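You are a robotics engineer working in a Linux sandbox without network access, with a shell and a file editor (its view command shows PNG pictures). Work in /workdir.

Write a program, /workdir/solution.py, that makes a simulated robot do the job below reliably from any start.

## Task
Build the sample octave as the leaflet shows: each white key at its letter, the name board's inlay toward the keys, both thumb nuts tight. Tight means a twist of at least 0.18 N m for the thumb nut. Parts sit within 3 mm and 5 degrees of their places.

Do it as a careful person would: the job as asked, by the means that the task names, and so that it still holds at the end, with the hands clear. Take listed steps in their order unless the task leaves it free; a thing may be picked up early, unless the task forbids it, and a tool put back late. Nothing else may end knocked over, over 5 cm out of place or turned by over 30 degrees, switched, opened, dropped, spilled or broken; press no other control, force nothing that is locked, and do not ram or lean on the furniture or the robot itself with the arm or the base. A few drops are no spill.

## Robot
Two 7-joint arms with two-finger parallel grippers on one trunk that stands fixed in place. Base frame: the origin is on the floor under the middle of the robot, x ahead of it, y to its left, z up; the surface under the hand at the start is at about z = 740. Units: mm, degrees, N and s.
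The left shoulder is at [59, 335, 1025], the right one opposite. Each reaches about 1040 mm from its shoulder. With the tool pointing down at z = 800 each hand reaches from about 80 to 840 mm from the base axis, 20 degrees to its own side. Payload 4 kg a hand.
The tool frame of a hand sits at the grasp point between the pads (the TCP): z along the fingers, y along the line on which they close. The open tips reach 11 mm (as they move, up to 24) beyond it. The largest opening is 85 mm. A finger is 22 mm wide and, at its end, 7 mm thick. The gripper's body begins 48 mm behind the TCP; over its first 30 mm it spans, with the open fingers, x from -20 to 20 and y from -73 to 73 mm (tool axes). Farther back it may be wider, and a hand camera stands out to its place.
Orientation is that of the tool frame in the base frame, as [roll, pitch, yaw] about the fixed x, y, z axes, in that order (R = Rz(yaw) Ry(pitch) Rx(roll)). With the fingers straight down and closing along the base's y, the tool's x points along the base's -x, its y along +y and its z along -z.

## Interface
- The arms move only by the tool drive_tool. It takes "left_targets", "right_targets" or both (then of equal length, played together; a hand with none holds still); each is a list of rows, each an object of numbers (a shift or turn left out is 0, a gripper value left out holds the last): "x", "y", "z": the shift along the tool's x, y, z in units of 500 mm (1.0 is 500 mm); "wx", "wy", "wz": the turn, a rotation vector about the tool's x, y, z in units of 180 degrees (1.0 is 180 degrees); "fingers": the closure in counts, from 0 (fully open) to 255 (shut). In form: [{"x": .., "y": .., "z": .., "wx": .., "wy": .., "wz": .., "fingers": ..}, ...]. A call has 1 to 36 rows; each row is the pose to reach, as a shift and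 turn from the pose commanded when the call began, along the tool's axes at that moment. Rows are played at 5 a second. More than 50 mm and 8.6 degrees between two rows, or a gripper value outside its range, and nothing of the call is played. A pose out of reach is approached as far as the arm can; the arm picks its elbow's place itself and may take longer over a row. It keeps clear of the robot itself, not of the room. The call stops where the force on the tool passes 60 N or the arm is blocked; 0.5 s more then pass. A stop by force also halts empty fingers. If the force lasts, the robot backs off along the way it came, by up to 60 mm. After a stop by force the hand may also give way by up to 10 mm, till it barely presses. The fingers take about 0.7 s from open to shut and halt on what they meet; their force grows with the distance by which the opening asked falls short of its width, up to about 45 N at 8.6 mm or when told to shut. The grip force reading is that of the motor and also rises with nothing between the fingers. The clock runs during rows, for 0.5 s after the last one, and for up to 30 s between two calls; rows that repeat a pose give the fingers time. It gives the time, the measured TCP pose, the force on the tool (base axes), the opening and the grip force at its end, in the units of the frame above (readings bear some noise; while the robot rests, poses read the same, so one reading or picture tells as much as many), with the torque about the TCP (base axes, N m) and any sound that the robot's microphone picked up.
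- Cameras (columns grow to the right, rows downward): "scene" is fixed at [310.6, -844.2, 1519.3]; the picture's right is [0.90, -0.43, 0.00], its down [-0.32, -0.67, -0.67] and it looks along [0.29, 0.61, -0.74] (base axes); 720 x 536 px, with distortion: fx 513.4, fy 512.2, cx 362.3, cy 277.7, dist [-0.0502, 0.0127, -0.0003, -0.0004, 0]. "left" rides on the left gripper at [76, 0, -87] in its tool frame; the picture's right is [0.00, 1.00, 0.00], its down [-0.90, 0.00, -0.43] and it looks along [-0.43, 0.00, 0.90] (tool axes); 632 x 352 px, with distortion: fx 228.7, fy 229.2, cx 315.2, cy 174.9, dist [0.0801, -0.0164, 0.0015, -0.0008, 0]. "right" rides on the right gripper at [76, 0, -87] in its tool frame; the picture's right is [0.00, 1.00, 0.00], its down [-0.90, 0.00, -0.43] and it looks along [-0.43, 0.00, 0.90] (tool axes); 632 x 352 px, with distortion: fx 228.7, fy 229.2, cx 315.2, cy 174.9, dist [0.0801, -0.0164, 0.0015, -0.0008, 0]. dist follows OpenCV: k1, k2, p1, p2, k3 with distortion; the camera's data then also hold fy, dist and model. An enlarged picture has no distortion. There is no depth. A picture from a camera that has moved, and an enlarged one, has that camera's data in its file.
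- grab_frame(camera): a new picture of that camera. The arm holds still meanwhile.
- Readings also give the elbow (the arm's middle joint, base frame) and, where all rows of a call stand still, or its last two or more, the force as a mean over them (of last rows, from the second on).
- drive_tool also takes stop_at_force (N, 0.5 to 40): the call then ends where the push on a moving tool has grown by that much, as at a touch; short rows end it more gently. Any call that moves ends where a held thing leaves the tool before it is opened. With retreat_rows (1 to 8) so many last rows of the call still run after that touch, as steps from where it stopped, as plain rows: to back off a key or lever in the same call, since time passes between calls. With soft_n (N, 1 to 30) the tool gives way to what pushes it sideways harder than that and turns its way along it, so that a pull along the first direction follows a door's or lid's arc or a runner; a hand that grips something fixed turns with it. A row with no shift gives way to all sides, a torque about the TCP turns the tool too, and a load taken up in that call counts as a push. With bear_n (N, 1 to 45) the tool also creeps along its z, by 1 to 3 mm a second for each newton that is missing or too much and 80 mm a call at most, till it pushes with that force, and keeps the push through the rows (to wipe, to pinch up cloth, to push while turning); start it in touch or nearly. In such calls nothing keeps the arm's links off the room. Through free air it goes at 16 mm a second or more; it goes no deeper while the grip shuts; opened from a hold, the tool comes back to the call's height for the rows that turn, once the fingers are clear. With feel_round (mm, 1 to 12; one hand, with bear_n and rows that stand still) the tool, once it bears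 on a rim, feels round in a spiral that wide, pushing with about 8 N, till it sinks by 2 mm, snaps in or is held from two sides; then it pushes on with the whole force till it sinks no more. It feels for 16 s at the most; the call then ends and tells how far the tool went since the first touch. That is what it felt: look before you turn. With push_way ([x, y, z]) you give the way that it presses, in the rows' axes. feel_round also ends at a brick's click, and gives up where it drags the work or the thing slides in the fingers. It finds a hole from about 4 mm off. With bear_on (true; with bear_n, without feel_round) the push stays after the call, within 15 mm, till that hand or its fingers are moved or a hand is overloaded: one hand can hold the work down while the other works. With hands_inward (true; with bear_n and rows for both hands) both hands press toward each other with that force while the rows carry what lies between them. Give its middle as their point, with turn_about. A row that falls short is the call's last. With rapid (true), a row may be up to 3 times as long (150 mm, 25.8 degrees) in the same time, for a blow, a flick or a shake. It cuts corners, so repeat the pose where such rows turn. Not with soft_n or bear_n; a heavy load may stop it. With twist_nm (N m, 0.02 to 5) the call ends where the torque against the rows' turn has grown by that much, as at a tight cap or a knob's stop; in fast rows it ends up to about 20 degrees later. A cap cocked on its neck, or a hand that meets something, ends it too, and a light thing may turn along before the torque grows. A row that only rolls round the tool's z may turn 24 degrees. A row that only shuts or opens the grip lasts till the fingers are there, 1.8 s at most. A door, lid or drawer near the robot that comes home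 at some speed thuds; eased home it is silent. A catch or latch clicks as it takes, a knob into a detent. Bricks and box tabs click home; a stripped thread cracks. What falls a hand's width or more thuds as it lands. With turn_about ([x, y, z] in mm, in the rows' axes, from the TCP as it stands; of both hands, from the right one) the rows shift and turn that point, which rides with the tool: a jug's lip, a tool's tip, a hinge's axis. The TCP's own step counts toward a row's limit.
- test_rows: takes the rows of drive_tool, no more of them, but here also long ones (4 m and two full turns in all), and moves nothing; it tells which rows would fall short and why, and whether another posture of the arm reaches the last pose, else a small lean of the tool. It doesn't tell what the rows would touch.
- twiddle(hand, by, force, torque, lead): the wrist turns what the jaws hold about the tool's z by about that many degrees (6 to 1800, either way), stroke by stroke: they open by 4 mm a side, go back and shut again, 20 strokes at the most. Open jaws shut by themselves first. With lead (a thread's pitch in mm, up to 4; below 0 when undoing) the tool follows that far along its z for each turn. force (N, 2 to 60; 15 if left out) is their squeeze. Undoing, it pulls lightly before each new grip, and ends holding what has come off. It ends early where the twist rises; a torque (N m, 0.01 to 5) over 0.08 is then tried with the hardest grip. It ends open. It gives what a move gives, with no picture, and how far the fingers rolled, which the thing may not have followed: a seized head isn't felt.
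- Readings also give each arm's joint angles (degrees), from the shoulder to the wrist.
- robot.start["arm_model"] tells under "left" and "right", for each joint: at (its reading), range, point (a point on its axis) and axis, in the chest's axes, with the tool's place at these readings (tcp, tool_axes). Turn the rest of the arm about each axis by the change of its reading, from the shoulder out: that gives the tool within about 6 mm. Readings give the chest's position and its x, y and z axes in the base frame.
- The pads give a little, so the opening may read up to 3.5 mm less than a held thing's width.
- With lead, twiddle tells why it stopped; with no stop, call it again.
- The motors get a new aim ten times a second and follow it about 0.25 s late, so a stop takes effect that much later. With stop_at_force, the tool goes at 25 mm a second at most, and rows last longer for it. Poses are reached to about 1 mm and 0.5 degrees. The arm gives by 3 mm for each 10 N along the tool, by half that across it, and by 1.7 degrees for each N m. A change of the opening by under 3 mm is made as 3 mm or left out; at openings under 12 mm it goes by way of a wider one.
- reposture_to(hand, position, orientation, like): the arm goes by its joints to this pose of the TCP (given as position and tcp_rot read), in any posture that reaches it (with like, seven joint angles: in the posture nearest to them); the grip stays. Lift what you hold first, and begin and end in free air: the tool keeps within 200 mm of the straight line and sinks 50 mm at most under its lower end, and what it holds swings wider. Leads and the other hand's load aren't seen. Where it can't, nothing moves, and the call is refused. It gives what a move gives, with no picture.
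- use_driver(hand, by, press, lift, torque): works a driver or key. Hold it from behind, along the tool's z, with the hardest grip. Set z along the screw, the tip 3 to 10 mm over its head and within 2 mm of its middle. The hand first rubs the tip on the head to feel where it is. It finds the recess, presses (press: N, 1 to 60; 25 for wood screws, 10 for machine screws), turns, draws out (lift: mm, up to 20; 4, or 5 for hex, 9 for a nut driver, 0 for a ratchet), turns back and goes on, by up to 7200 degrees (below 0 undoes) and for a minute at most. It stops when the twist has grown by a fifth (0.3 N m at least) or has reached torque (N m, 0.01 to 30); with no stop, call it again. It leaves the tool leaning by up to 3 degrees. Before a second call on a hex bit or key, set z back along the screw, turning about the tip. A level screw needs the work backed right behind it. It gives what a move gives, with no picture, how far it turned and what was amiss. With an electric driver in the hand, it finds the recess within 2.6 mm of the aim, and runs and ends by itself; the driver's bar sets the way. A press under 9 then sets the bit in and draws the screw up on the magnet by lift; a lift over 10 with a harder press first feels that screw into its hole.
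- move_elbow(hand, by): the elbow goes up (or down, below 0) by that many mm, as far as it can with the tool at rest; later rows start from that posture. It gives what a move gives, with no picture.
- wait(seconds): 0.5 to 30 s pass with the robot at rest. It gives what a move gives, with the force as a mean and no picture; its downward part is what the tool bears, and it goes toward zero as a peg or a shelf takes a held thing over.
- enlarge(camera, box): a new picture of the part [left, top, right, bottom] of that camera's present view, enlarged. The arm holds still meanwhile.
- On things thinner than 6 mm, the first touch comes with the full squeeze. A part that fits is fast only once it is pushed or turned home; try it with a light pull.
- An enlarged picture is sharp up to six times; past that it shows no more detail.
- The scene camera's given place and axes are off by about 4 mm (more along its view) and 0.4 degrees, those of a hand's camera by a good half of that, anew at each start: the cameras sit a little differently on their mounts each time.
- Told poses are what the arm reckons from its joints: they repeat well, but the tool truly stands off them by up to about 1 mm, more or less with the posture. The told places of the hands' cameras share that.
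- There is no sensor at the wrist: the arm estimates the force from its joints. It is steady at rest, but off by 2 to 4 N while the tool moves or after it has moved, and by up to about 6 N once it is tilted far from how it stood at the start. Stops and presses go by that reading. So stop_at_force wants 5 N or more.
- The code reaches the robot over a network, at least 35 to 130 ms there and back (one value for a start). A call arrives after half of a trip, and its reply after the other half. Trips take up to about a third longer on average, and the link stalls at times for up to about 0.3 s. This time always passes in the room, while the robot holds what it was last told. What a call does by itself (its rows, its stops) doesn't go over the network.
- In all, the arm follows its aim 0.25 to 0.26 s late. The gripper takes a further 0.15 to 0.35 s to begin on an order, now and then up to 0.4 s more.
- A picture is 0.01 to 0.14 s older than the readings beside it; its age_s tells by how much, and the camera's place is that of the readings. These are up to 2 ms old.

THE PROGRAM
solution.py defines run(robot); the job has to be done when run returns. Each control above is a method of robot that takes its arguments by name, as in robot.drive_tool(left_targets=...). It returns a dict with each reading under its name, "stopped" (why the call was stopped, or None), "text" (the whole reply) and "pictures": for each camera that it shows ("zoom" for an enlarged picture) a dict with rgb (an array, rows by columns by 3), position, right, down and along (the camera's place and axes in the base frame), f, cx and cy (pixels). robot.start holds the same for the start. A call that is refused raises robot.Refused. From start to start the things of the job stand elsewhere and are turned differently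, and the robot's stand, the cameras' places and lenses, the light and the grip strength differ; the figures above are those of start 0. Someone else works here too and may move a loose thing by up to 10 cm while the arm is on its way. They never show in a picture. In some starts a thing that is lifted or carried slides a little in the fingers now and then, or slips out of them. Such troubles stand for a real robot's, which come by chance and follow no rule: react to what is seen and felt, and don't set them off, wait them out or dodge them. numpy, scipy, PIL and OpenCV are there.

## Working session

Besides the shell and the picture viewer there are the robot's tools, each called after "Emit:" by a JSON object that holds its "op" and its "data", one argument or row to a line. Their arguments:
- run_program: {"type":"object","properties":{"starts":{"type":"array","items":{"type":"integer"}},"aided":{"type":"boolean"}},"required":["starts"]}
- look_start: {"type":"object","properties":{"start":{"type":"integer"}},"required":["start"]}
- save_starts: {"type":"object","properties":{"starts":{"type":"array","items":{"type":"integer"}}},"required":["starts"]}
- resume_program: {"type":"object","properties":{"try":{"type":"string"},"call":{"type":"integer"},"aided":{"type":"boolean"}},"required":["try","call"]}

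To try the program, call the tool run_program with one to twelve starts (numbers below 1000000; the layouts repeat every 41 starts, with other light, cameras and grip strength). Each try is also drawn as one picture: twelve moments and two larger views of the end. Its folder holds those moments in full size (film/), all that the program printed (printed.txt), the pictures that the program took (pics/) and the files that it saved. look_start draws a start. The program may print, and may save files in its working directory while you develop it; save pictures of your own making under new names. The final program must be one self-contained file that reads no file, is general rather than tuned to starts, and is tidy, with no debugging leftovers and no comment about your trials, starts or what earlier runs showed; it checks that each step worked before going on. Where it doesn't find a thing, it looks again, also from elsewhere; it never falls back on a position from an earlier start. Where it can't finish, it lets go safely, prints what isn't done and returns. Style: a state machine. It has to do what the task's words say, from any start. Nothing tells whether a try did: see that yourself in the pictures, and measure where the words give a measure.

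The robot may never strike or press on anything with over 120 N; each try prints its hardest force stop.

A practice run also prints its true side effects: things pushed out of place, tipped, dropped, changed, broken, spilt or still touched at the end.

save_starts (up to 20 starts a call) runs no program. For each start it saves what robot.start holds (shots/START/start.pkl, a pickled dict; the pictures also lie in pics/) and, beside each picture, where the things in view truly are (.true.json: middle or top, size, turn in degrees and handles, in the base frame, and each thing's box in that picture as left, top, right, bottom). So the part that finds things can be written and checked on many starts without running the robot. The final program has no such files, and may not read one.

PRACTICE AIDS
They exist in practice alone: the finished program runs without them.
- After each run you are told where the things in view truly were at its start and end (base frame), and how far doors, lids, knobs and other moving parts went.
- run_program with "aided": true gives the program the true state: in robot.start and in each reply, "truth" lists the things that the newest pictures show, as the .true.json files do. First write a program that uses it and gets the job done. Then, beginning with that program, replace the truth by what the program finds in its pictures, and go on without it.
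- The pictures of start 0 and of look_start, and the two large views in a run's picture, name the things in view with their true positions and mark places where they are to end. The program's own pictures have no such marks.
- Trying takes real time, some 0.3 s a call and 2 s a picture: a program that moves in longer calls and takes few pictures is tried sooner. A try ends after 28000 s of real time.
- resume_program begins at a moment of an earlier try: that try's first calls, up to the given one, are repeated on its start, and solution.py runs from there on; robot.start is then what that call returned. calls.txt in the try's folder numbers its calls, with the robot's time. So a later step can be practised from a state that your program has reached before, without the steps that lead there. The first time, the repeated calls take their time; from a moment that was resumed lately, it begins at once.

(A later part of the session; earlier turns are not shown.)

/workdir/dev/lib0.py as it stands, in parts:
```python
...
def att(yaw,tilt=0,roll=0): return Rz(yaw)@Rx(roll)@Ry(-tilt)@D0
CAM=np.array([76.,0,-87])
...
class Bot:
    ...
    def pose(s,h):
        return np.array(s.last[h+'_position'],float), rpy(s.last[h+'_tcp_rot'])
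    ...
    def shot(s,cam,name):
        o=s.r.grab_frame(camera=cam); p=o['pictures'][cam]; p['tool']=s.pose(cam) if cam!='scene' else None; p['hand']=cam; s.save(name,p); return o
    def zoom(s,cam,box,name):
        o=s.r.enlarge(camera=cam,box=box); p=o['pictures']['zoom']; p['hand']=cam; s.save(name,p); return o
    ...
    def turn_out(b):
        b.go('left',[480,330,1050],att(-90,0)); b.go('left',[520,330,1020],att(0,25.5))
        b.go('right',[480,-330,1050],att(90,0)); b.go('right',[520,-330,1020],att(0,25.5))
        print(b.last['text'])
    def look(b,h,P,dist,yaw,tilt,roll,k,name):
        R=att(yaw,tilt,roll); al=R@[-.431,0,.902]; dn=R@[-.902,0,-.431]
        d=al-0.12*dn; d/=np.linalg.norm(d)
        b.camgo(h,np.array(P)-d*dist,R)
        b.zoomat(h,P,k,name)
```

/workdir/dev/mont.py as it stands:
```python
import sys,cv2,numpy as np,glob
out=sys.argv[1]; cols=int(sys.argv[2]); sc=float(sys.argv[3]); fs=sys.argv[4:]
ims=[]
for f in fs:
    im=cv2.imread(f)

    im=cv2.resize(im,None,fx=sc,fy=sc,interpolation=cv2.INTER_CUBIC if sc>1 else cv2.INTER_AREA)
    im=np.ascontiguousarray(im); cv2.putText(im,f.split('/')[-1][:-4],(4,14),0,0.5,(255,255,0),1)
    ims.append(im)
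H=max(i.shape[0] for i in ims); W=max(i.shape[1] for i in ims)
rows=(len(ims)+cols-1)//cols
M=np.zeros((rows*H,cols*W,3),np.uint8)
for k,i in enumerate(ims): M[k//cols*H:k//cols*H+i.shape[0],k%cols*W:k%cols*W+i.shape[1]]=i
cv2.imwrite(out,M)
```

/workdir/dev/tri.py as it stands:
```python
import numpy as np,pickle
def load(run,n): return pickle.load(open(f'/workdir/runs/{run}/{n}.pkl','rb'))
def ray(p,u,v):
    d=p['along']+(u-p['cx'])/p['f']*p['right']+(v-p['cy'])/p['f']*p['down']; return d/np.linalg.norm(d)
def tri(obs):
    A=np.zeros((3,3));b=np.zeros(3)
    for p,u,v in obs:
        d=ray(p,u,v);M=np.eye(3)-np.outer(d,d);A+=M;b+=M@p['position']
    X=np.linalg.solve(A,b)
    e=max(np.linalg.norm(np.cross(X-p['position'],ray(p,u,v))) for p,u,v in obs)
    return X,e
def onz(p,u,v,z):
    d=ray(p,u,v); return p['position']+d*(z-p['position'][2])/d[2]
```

View /tmp/a.png

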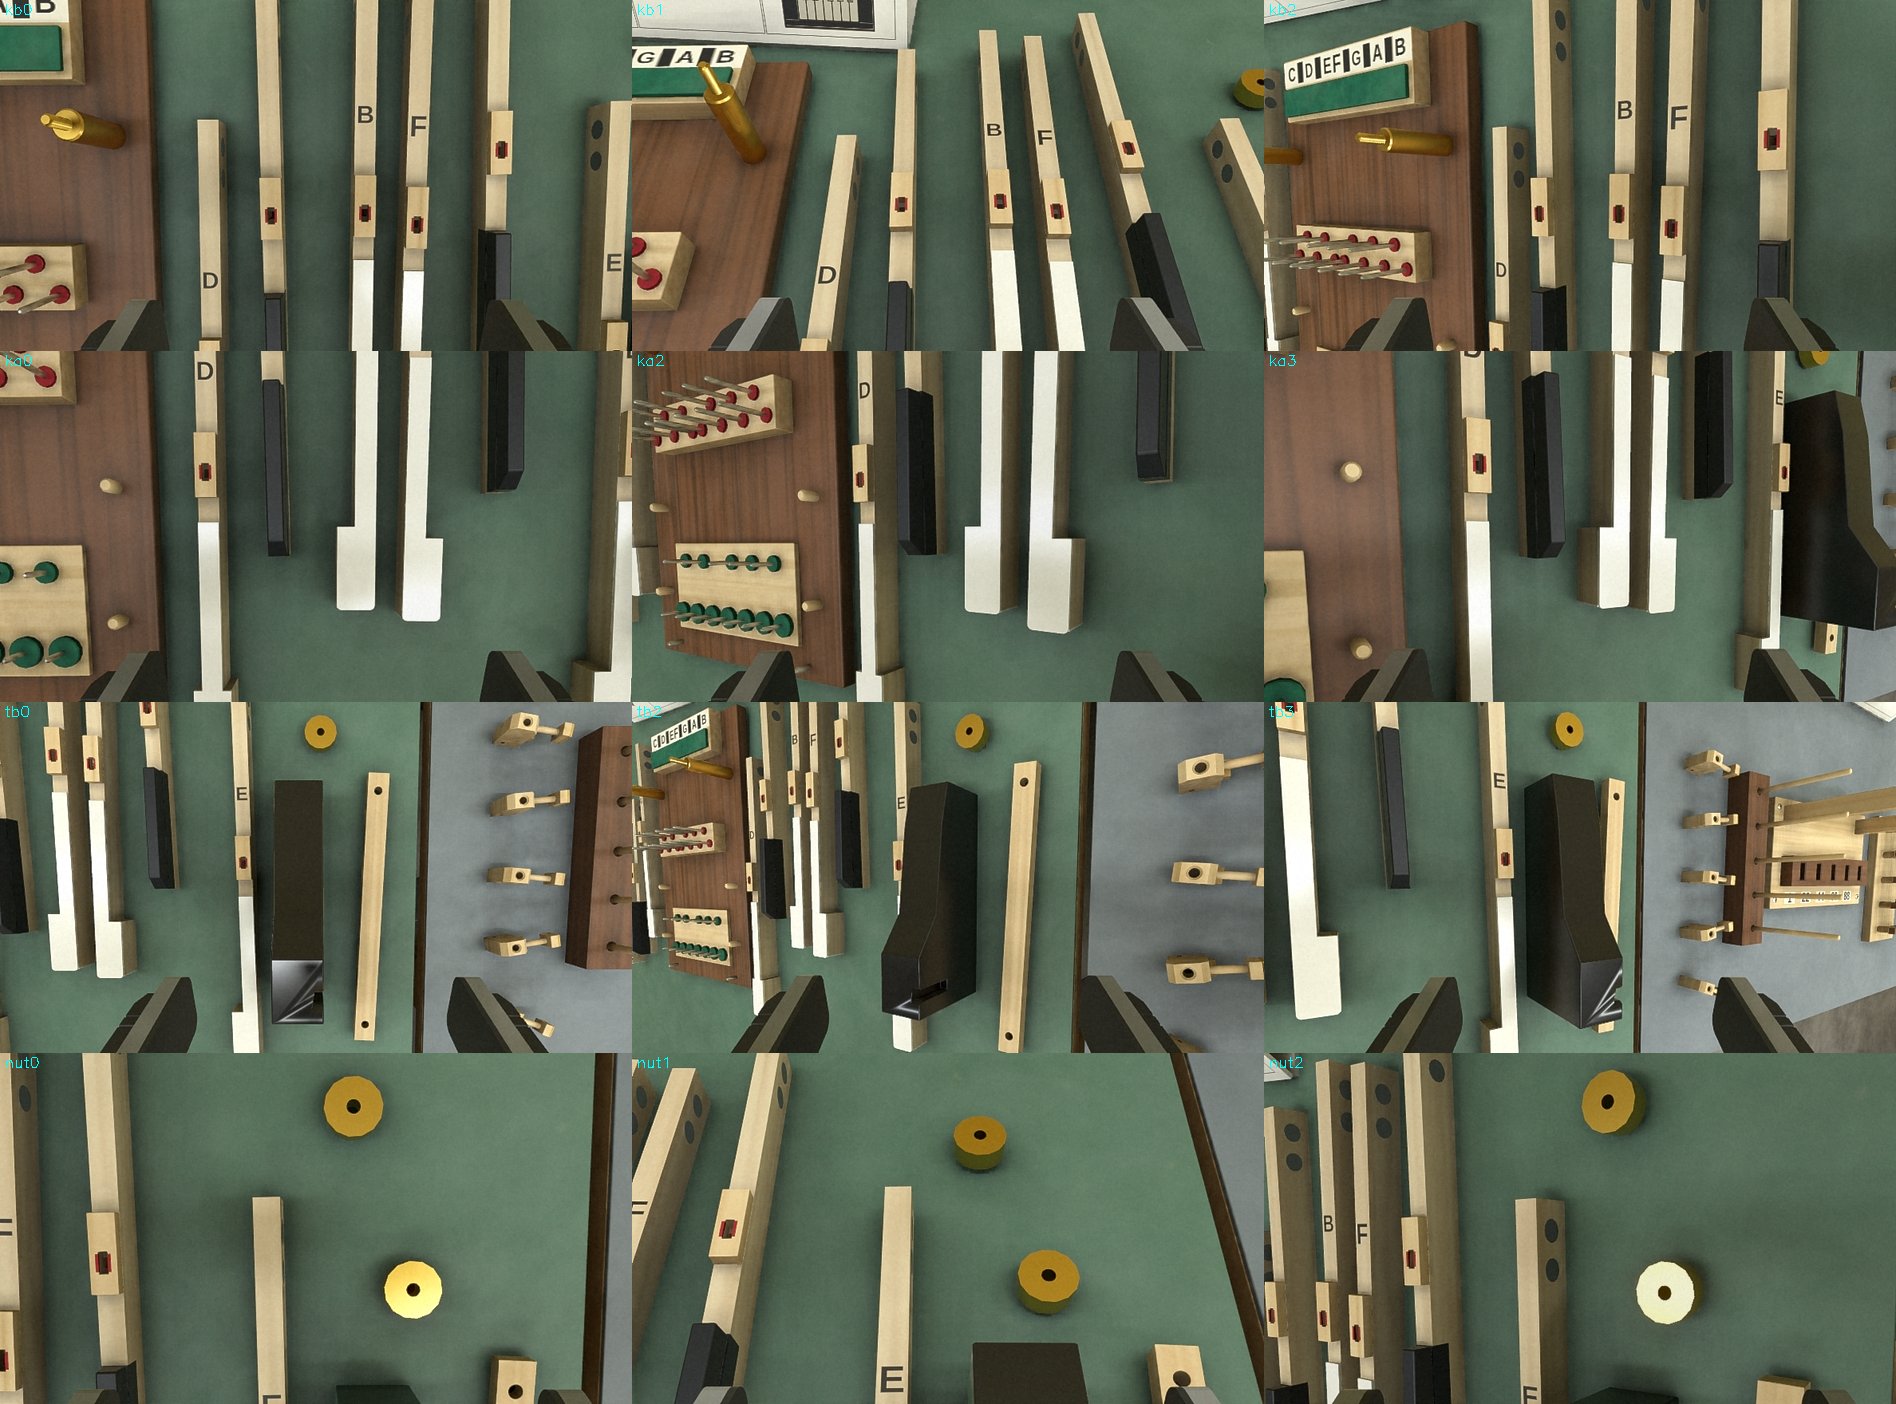

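View /tmp/b.png

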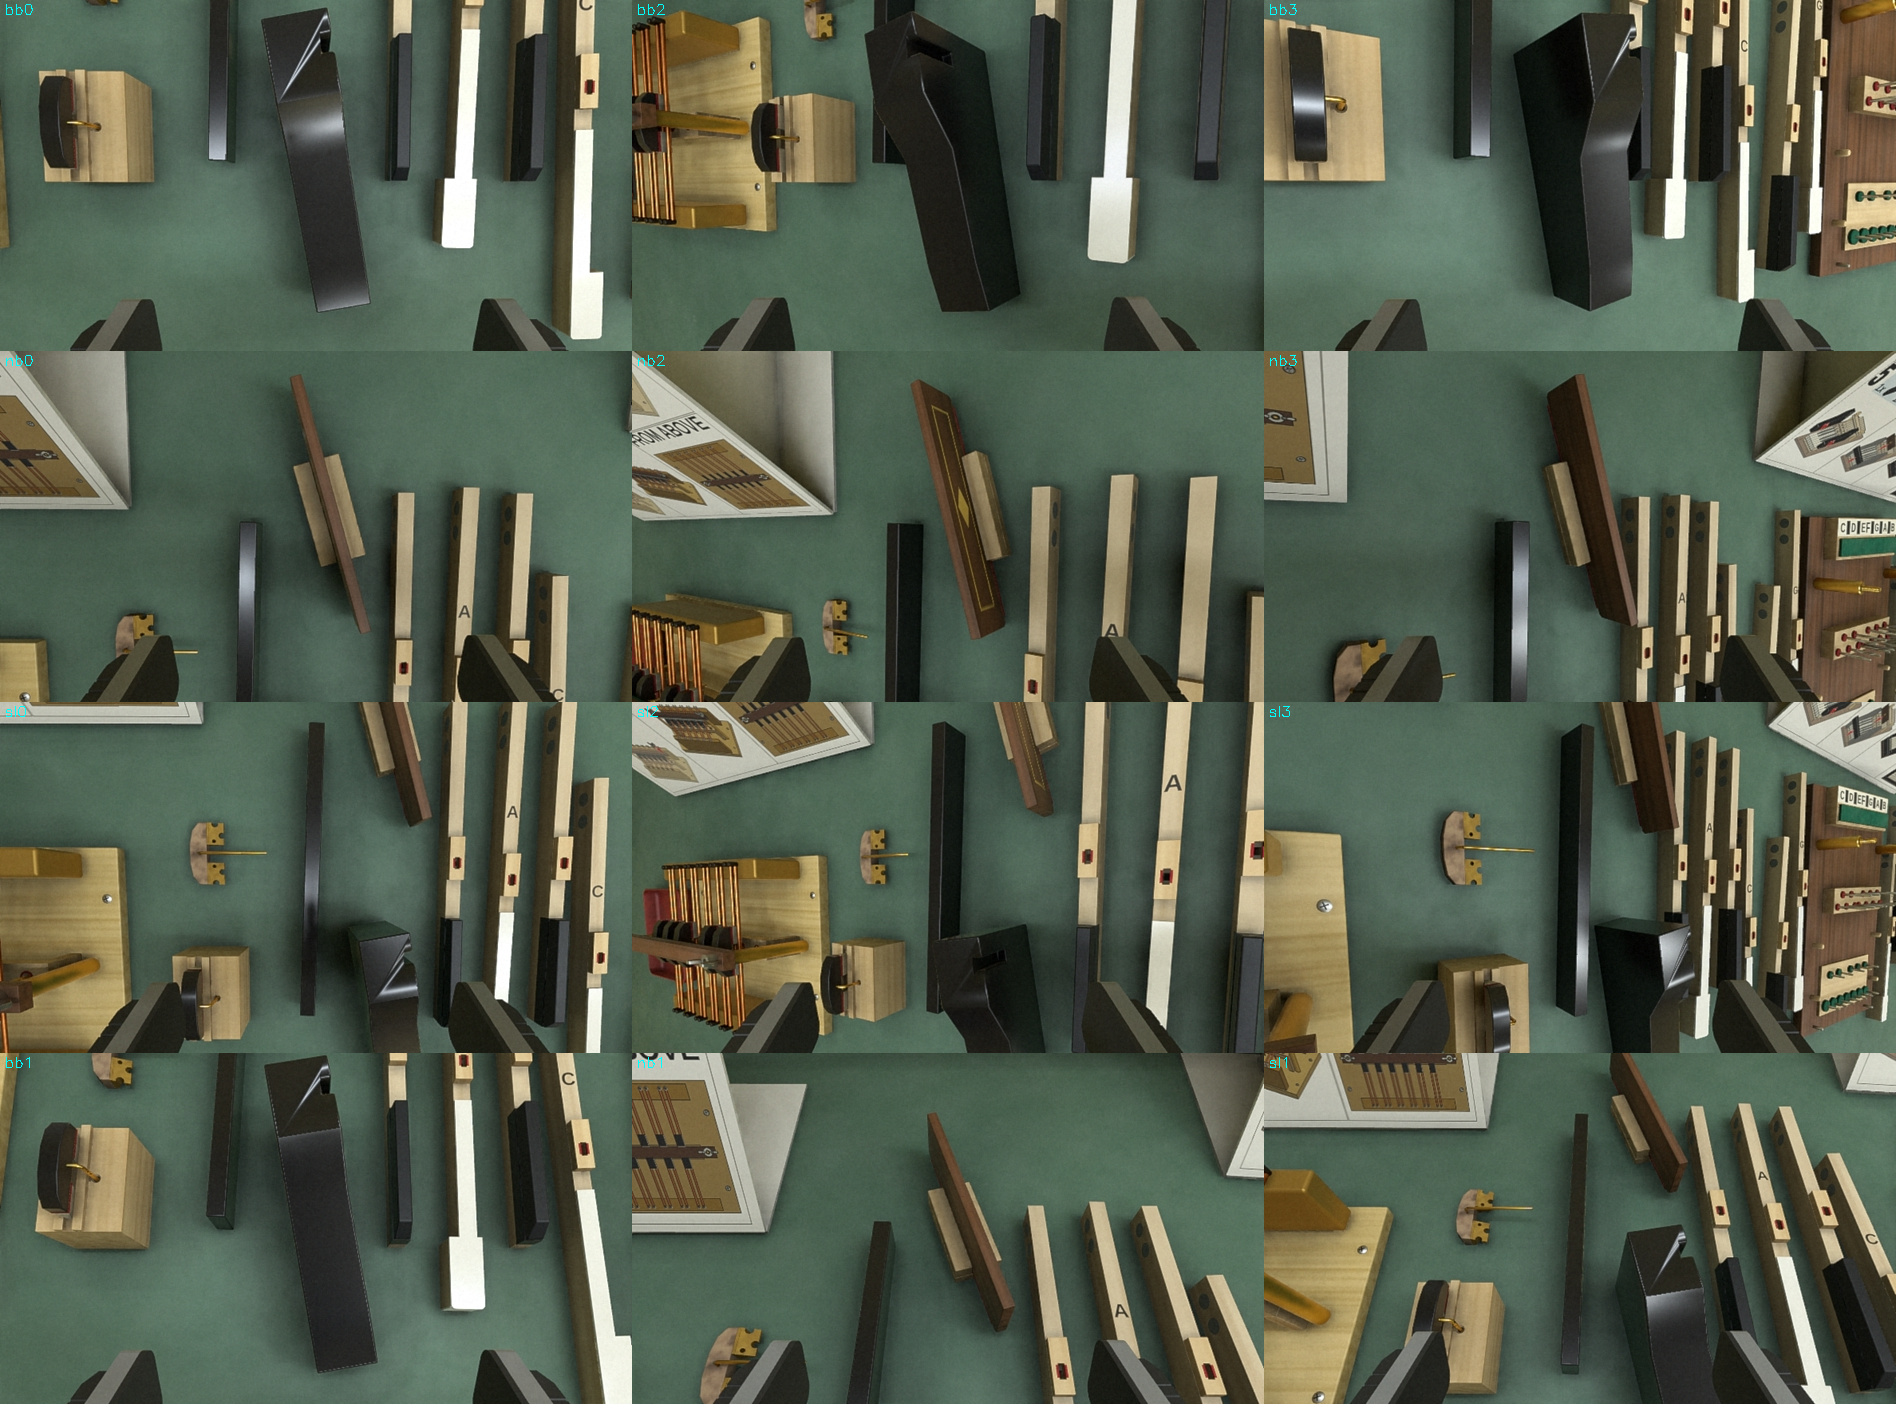

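```bash
cd /workdir; cat > /tmp/t.py <<'EOF'
import sys; sys.path.insert(0,'/workdir/dev')
from tri import *
np.set_printoptions(precision=1,suppress=True)
A=[['kb0','kb1','kb2'],['ka0','ka2','ka3'],['tb0','tb2','tb3'],['nut0','nut1','nut2']]
B=[['bb0','bb2','bb3'],['nb0','nb2','nb3'],['sl0','sl2','sl3'],['bb1','nb1','sl1']]
def go(names,pts,o=(0,0,740),yaw=0):
    a=np.radians(yaw);R=np.array([[np.cos(a),-np.sin(a),0],[np.sin(a),np.cos(a),0],[0,0,1]])
    def ob(x,y):
        p=load('007_start0',names[int(y//351)][int(x//632)])
        if p['hand']=='right': p['position']=p['position']-2.5*p['right']
        return (p,x%632,y%351)
    for k,v in pts.items():
        X,e=tri([ob(*q) for q in v]); print(k,R.T@(X-o),round(e,2))
go(A,{'B head BL':[(337,527),(965,527)],'B head FL':[(337,609),(965,612)],'white end L':[(353,259),(991,250),(1612,262)],'white end R':[(373,259),(1012,250),(1631,262)],
'btn BL':[(355,175),(988,169),(1609,173)],'btn BR':[(376,175),(1009,169),(1629,173)],'btn FL':[(355,237),(991,226),(1609,238)],'mort':[(365,213),(1000,201),(1619,213)],'B':[(365,114),(994,130),(1624,110)]},(490,-321,740))
go(A,{'blk BL':[(265,380),(897,391),(1543,373)],'blk BR':[(279,380),(909,390),(1558,373)],'blk FL':[(268,548),(899,548),(1549,547)],'mort':[(270,215),(901,204),(1539,213)]},(661-139-52,-272,740),1)
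go(A,{'rail h1':[(378,790),(1023,782),(1616,796)],'rail h0':[(365,1024),(1008,1036)],'rail BL':[(368,772),(1015,763),(1609,780)],'rail BR':[(390,773),(1037,761),(1626,779)],
'nut':[(353,1106),(980,1135),(1607,1101)],'nut2':[(413,1289),(1048,1275),(1664,1292)],'nutL':[(324,1106),(954,1135)],'nutR':[(383,1106),(1006,1135)]})
go(B,{'top BL':[(262,19),(865,34),(1581,14)],'top BR':[(327,8),(912,12),(1634,13)],'top FL':[(280,103),(872,105),(1592,104)],'front L':[(316,311),(942,310),(1590,310)],'front R':[(370,303),(989,309),(1631,281)],'top FR':[(339,92),(922,87),(1643,86)],'kneeR':[(346,158),(954,152),(1630,140)],'kneeL':[(291,166),(1581,155)]},(529,388,740),10)
go(B,{'nb far':[(296,376),(916,381),(1581,375),(933,1114)],'nb near':[(364,631),(974,638),(1633,624),(1009,1309)],'dia':[(964,508),(964,508.1)],'stand':[(293,466),(1545,465),(928,1191)],
'slip far':[(247,522),(893,523),(1519,521),(882,1222),(316,723),(938,723),(1586,725),(1581,1114)],'slip near':[(217,159),(1479,157),(307,1015),(1582,1016),(1570,1364)]})
EOF
python3 /tmp/t.py
```

```text
B head BL [47.9 10.7 26.1] 0.08
B head FL [-0.3 10.5 26.2] 0.39
white end L [150.    0.7  26.3] 0.31
white end R [150.4 -10.8  25.5] 0.49
btn BL [199.4   0.4  30.8] 0.44
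btn BR [199.3 -11.6  30.7] 0.39
btn FL [163.4   0.3  29.3] 0.86
mort [177.8  -5.5  30.4] 0.33
B [233.9  -5.4  24.7] 0.41
blk BL [146.3  -0.7  34.6] 0.61
blk BR [146.4  -8.8  34.8] 0.74
blk FL [56.4 -0.4 36.6] 0.88
mort [196.2  -3.6  30.3] 0.39
rail h1 [ 641.5 -591.    16.8] 0.4
rail h0 [ 438.8 -582.2   17.9] 0.01
rail BL [ 656.1 -583.4   15.8] 1.55
rail BR [ 656.1 -601.4   17. ] 1.51
nut [ 773.9 -514.5   15.1] 0.35
nut2 [ 691.3 -542.3   14.9] 0.24
nutL [ 773.7 -501.5   14.9] 0.05
nutR [ 773.6 -527.8   15.1] 0.1
top BL [89.2 16.7 88.2] 0.67
top BR [ 89.1 -19.2  88.4] 0.43
top FL [43.8 16.9 89.5] 2.76
front L [-88.2  17.4  50.2] 0.8
front R [-85.3 -19.8  50.8] 5.87
top FR [ 46.5 -18.6  88.7] 3.04
kneeR [ 12.8 -19.6  67.4] 6.65
kneeL [12.  16.3 66.2] 2.97
nb far [879.9 412.8  52.4] 0.71
nb near [703.9 364.8  51.5] 1.69
dia [773.9 241.3 284.4] 0.0
stand [827.2 418.2  14.3] 2.72
slip far [783.  450.3  33.8] 1.35
slip near [540. 458.  35.] 1.45
```

```bash
cd /workdir; cat > dev/e1.py <<'EOF'
def run(robot):
    b=Bot(robot)
    b.turn_out()
    for f in (60,120,160,190,220,255,160):
        o=b.go('left',f=f,hold=4); print(f,o['left_width'],o['left_grasp_force'])
    b.go('right',[520,-200,1050],att(0,0,90),f=0)
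    def show(name,p,yaw,f,tilt,xs,dz):
        R=att(yaw,tilt)
        b.go('left',np.array(p)+[0,0,150],R,f=f); b.go('left',p,R,hold=2,step=30)
        b.shot('left',name+'_pre')
        o=b.go('left',f=255,hold=3); print(name,o['left_width'],o['left_grasp_force'],o['left_ft_force'])
        b.shot('left',name+'_grip')
        b.go('left',np.array(p)+[0,0,200],R,step=30,hold=3); print(b.last['left_mean force'],b.last['left_ft_torque'])
        b.shot('left',name+'_up')
        P=np.array([560,90,1050.])
        b.go('left',P,att(0,tilt,-90),hold=2)
        b.shot('left',name+'_side')
        for i,(x,k) in enumerate(xs):
            b.look('right',P+[x,-dz,0],170,0,25,90,k,f'{name}{i}')
        b.go('left',np.array(p)+[0,0,200],R)
        b.go('left',np.array(p)+[0,0,0.5],R,step=30,hold=2); b.go('left',f=f,hold=3)
        b.go('left',np.array(p)+[0,0,200],R)
    show('nat',[577-165+135,200+4,778],2,160,0,[(45,4),(0,4),(-110,4)],38)
    show('sh',[575-139-52+120,135+2.5,790],-2,160,0,[(78,4),(-48,4)],50)
    show('blk',[529+10,388+2,810],10,20,0,[(-10,1.5),(30,4),(-60,4)],70)
    show('slip',[661,454,787],-2,150,0,[(90,4),(-90,4)],47)
EOF
cat dev/lib0.py dev/e1.py > solution.py
```

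```text
(no output)
```

Emit:
{"op": "run_program", "data": {
  "starts": [0],
  "aided": true
}}

```text
start 0: the program crashed; ended at 114 s after 73 calls; force stops 0; side effects: none; picture: runs/008_start0/film.png
truly, at the start (base frame, mm): sample key frame middle [608.0, -74.0, 783.0], turned -89.0 degrees; natural key middle [577.0, 200.0, 755.0], turned -88.0 degrees; sharp key middle [575.0, 135.0, 759.0], turned -92.0 degrees; natural key middle [556.0, -235.0, 755.0], turned -90.0 degrees; sharp key middle [661.0, -272.0, 759.0], turned -89.0 degrees; natural key middle [568.0, -473.0, 755.0], turned -89.0 degrees; natural key middle [648.0, -361.0, 755.0], turned -91.0 degrees; sharp key middle [666.0, 242.0, 759.0], turned -90.0 degrees; natural key middle [637.0, 88.0, 755.0], turned -88.0 degrees; sharp key middle [699.0, -404.0, 759.0], turned -89.0 degrees; natural key middle [644.0, 287.0, 755.0], turned -91.0 degrees; sharp key middle [666.0, 332.0, 759.0], turned -90.0 degrees; natural key middle [655.0, -321.0, 755.0], turned -90.0 degrees; bass key block middle [529.0, 388.0, 784.0], turned -80.0 degrees; treble key block middle [554.0, -525.0, 784.0], turned 90.0 degrees; key slip middle [661.0, 454.0, 757.0], turned -2.0 degrees
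truly, at the end (base frame, mm): sample key frame middle [608.0, -74.0, 783.0], turned -89.0 degrees; natural key middle [576.0, 202.0, 755.0], turned -88.0 degrees; sharp key middle [576.0, 137.0, 759.0], turned -92.0 degrees; natural key middle [556.0, -235.0, 755.0], turned -90.0 degrees; sharp key middle [661.0, -272.0, 759.0], turned -89.0 degrees; natural key middle [568.0, -473.0, 755.0], turned -89.0 degrees; natural key middle [648.0, -361.0, 755.0], turned -91.0 degrees; sharp key middle [666.0, 242.0, 759.0], turned -90.0 degrees; natural key middle [637.0, 88.0, 755.0], turned -88.0 degrees; sharp key middle [699.0, -404.0, 759.0], turned -89.0 degrees; natural key middle [644.0, 287.0, 755.0], turned -91.0 degrees; sharp key middle [666.0, 332.0, 759.0], turned -90.0 degrees; natural key middle [655.0, -321.0, 755.0], turned -90.0 degrees; bass key block middle [533.0, 390.0, 784.0], turned -80.0 degrees; treble key block middle [554.0, -525.0, 784.0], turned 90.0 degrees; key slip middle [662.0, 456.0, 757.0], turned -3.0 degrees
 turn about the tool's z of: [170.0, -240.0]
chest position: [0.2, 0.1, 1025.0]
chest axes: [[1.0, 0.0, 0.0], [0.0, 1.0, 0.0], [0.0, 0.0, 1.0]]
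60 65.2 0.1
120 45.2 0.1
160 31.2 0.0
190 21.2 0.1
220 11.2 0.1
255 0.0 32.7
160 32.0 0.1
nat 12.4 45.2 [0.6, 0.1, -0.3]
[-0.32, 1.12, -1.66] [-0.21, -0.06, -0.16]
short right [ 399.22459695   -6.00460684 1050.        ] [21.07540305 -0.79539316 -0.6       ] [-29.7, 57.0, -60.4, 145.1, -140.5, 57.5, 125.7] ut of reach, approached as far as the arm can: row 3 (row 3: joint 4 at its end (1 is at the shoulder); short by 22.0 mm and 0.0 degrees)
right joints allow a turn about the tool's z of: [340.0, -60.0]
chest position: [0.2, 0.1, 1025.0]
chest axes: [[1.0, 0.0, 0.0], [0.0, 1.0, 0.0], [0.0, 0.0, 1.0]]
sh 10.8 44.7 [2.4, -0.9, -0.7]
[0.29, -1.08, -0.43] [0.03, 0.03, -0.08]
blk 36.8 45.0 [-1.2, 0.1, 0.6]
[1.68, 0.49, -4.3] [-0.14, 0.22, -0.13]
short left [539.  390.  810.5] [1.  0.3 2.1] [-7.2, 39.2, 0.2, 97.4, -0.2, 43.1, -2.5] 2
right_grasp_force: 0.0
right_joint angles: [-38.8, 58.0, -62.6, 140.7, -131.7, 48.3, 118.2]
right_elbow: [330.0, -558.9, 1253.1]
left joints allow a turn about the tool's z of: [230.0, -220.0]
chest position: [0.2, 0.1, 1025.0]
chest axes: [[1.0, 0.0, -0.0001], [0.0, 1.0, 0.0], [0.0001, 0.0, 1.0]]
slip 12.8 44.6 [2.2, -1.1, -0.1]
STOP stopped in row 4 (left hand): the held thing left the tool; the commanded pose is now the measured one
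short left [661. 454. 987.] [  -0.2    0.8 -104. ] [-12.1, 49.0, -0.9, 61.2, 0.9, 69.6, 13.2] ght_elbow: [330.0, -558.9, 1253.1]
left joints allow a turn about the tool's z of: [190.0, -210.0]
chest position: [0.2, 0.1, 1025.0]
chest axes: [[1.0, 0.0, 0.0], [0.0, 1.0, 0.0], [0.0, 0.0, 1.0]]
stopped in row 4 (left hand): the held thing left the tool; the commanded pose is now the measured one
Traceback (most recent call last):
  File "solution.py", line 83, in run
    show('slip',[661,454,787],-2,150,0,[(90,4),(-90,4)],47)
    ~~~~^^^^^^^^^^^^^^^^^^^^^^^^^^^^^^^^^^^^^^^^^^^^^^^^^^^
  File "solution.py", line 70, in show
    b.go('left',np.array(p)+[0,0,200],R,step=30,hold=3); print(b.last['left_mean force'],b.last['left_ft_torque'])
                                                               ~~~~~~^^^^^^^^^^^^^^^^^^^
KeyError: 'left_mean force'
```

```bash
cd /workdir/runs/008_start0; python3 ../../dev/mont.py /tmp/a.png 3 1 nat0.png nat1.png nat2.png sh0.png sh1.png blk0.png blk1.png blk2.png nat_pre.png nat_grip.png nat_up.png nat_side.png sh_up.png blk_up.png slip_grip.png
```

```text
(no output)
```

View /tmp/a.png

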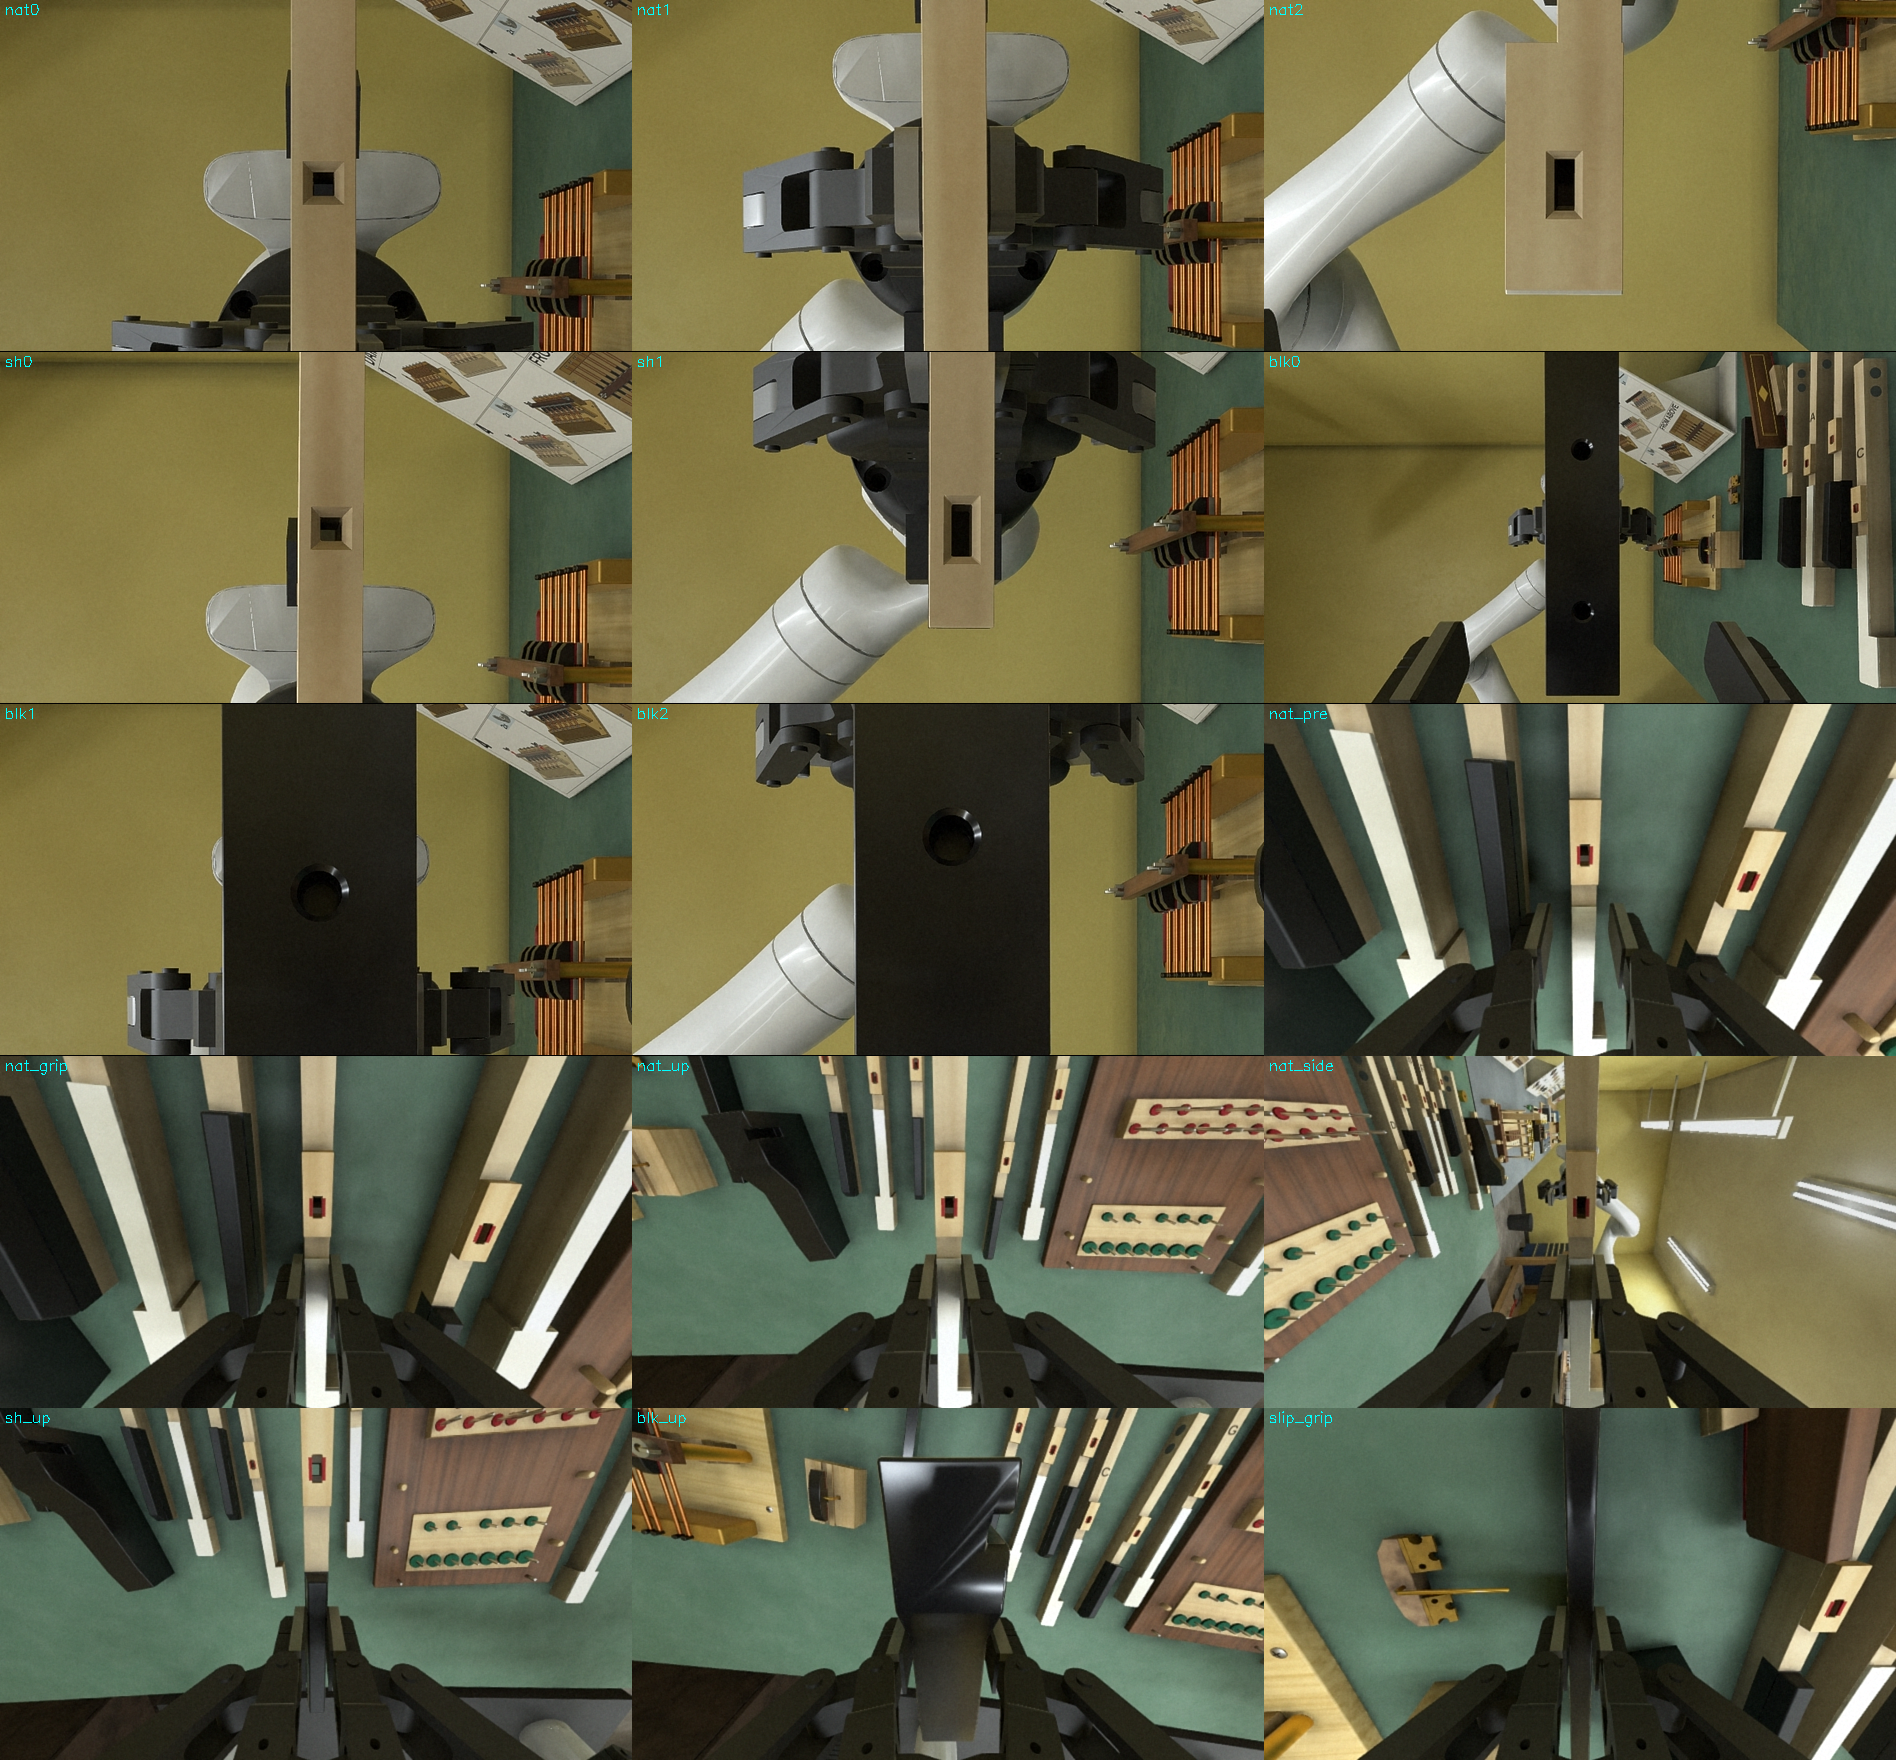

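```bash
cd /workdir; cat >> dev/lib0.py <<'EOF'
    def both(s,goals,f=None,hold=0):
        legs={};n=1
        for h,(p,R) in goals.items():
            p0,R0=s.pose(h); d=R0.T@(np.array(p)-p0); w=Rot.from_matrix(R0.T@R).as_rotvec(degrees=True)
            legs[h]=d,w; n=int(max(n,np.ceil(np.linalg.norm(d)/45),np.ceil(np.linalg.norm(w)/8)))
        kw={}
        for h,(d,w) in legs.items():
            kw[h+'_targets']=[dict(zip(('x','y','z','wx','wy','wz'),map(float,np.r_[d*i/n/500,w*i/n/180]))) for i in list(range(1,n+1))+[n]*hold]
        s.last=s.r.drive_tool(**kw)
        if s.last['stopped']: print('STOP',s.last['stopped'])
        for h,(p,R) in goals.items():
            e=s.pose(h)[0]-p
            if np.linalg.norm(e)>2: print('short',h,p,e,s.last[h+'_joint angles'])
EOF
cat > dev/e1.py <<'EOF'
def run(robot):
    b=Bot(robot); t0=time.time()
    b.both({'left':([480,300,1050],att(-90)),'right':([480,-300,1050],att(90))})
    b.both({'left':([500,300,1030],att(0,15)),'right':([500,-300,1030],att(0,15))})
    i=0
    stops=[(520,260,-160),(520,470,-370),(520,50,-580),(720,50,-580),(720,260,-370),(720,470,-160),(860,470,-160),(860,260,-370),(860,50,-580)]
    for x,yl,yr in stops:
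        R=att(0,{520:18,720:25,860:42}[x]); xc={520:520,720:690,860:760}[x]
        b.both({'left':(np.array([xc,yl,1120])-R@CAM,R),'right':(np.array([xc,yr,1120])-R@CAM,R)},hold=2)
        print(x,b.last['left_joint angles'],b.last['right_joint angles'])
        for h in('left','right'):
            b.zoom(h,[136,20,496,220],f's{i:02d}'); i+=1
    print(time.time()-t0)
EOF
cat dev/lib0.py dev/e1.py > solution.py
```

```text
(no output)
```

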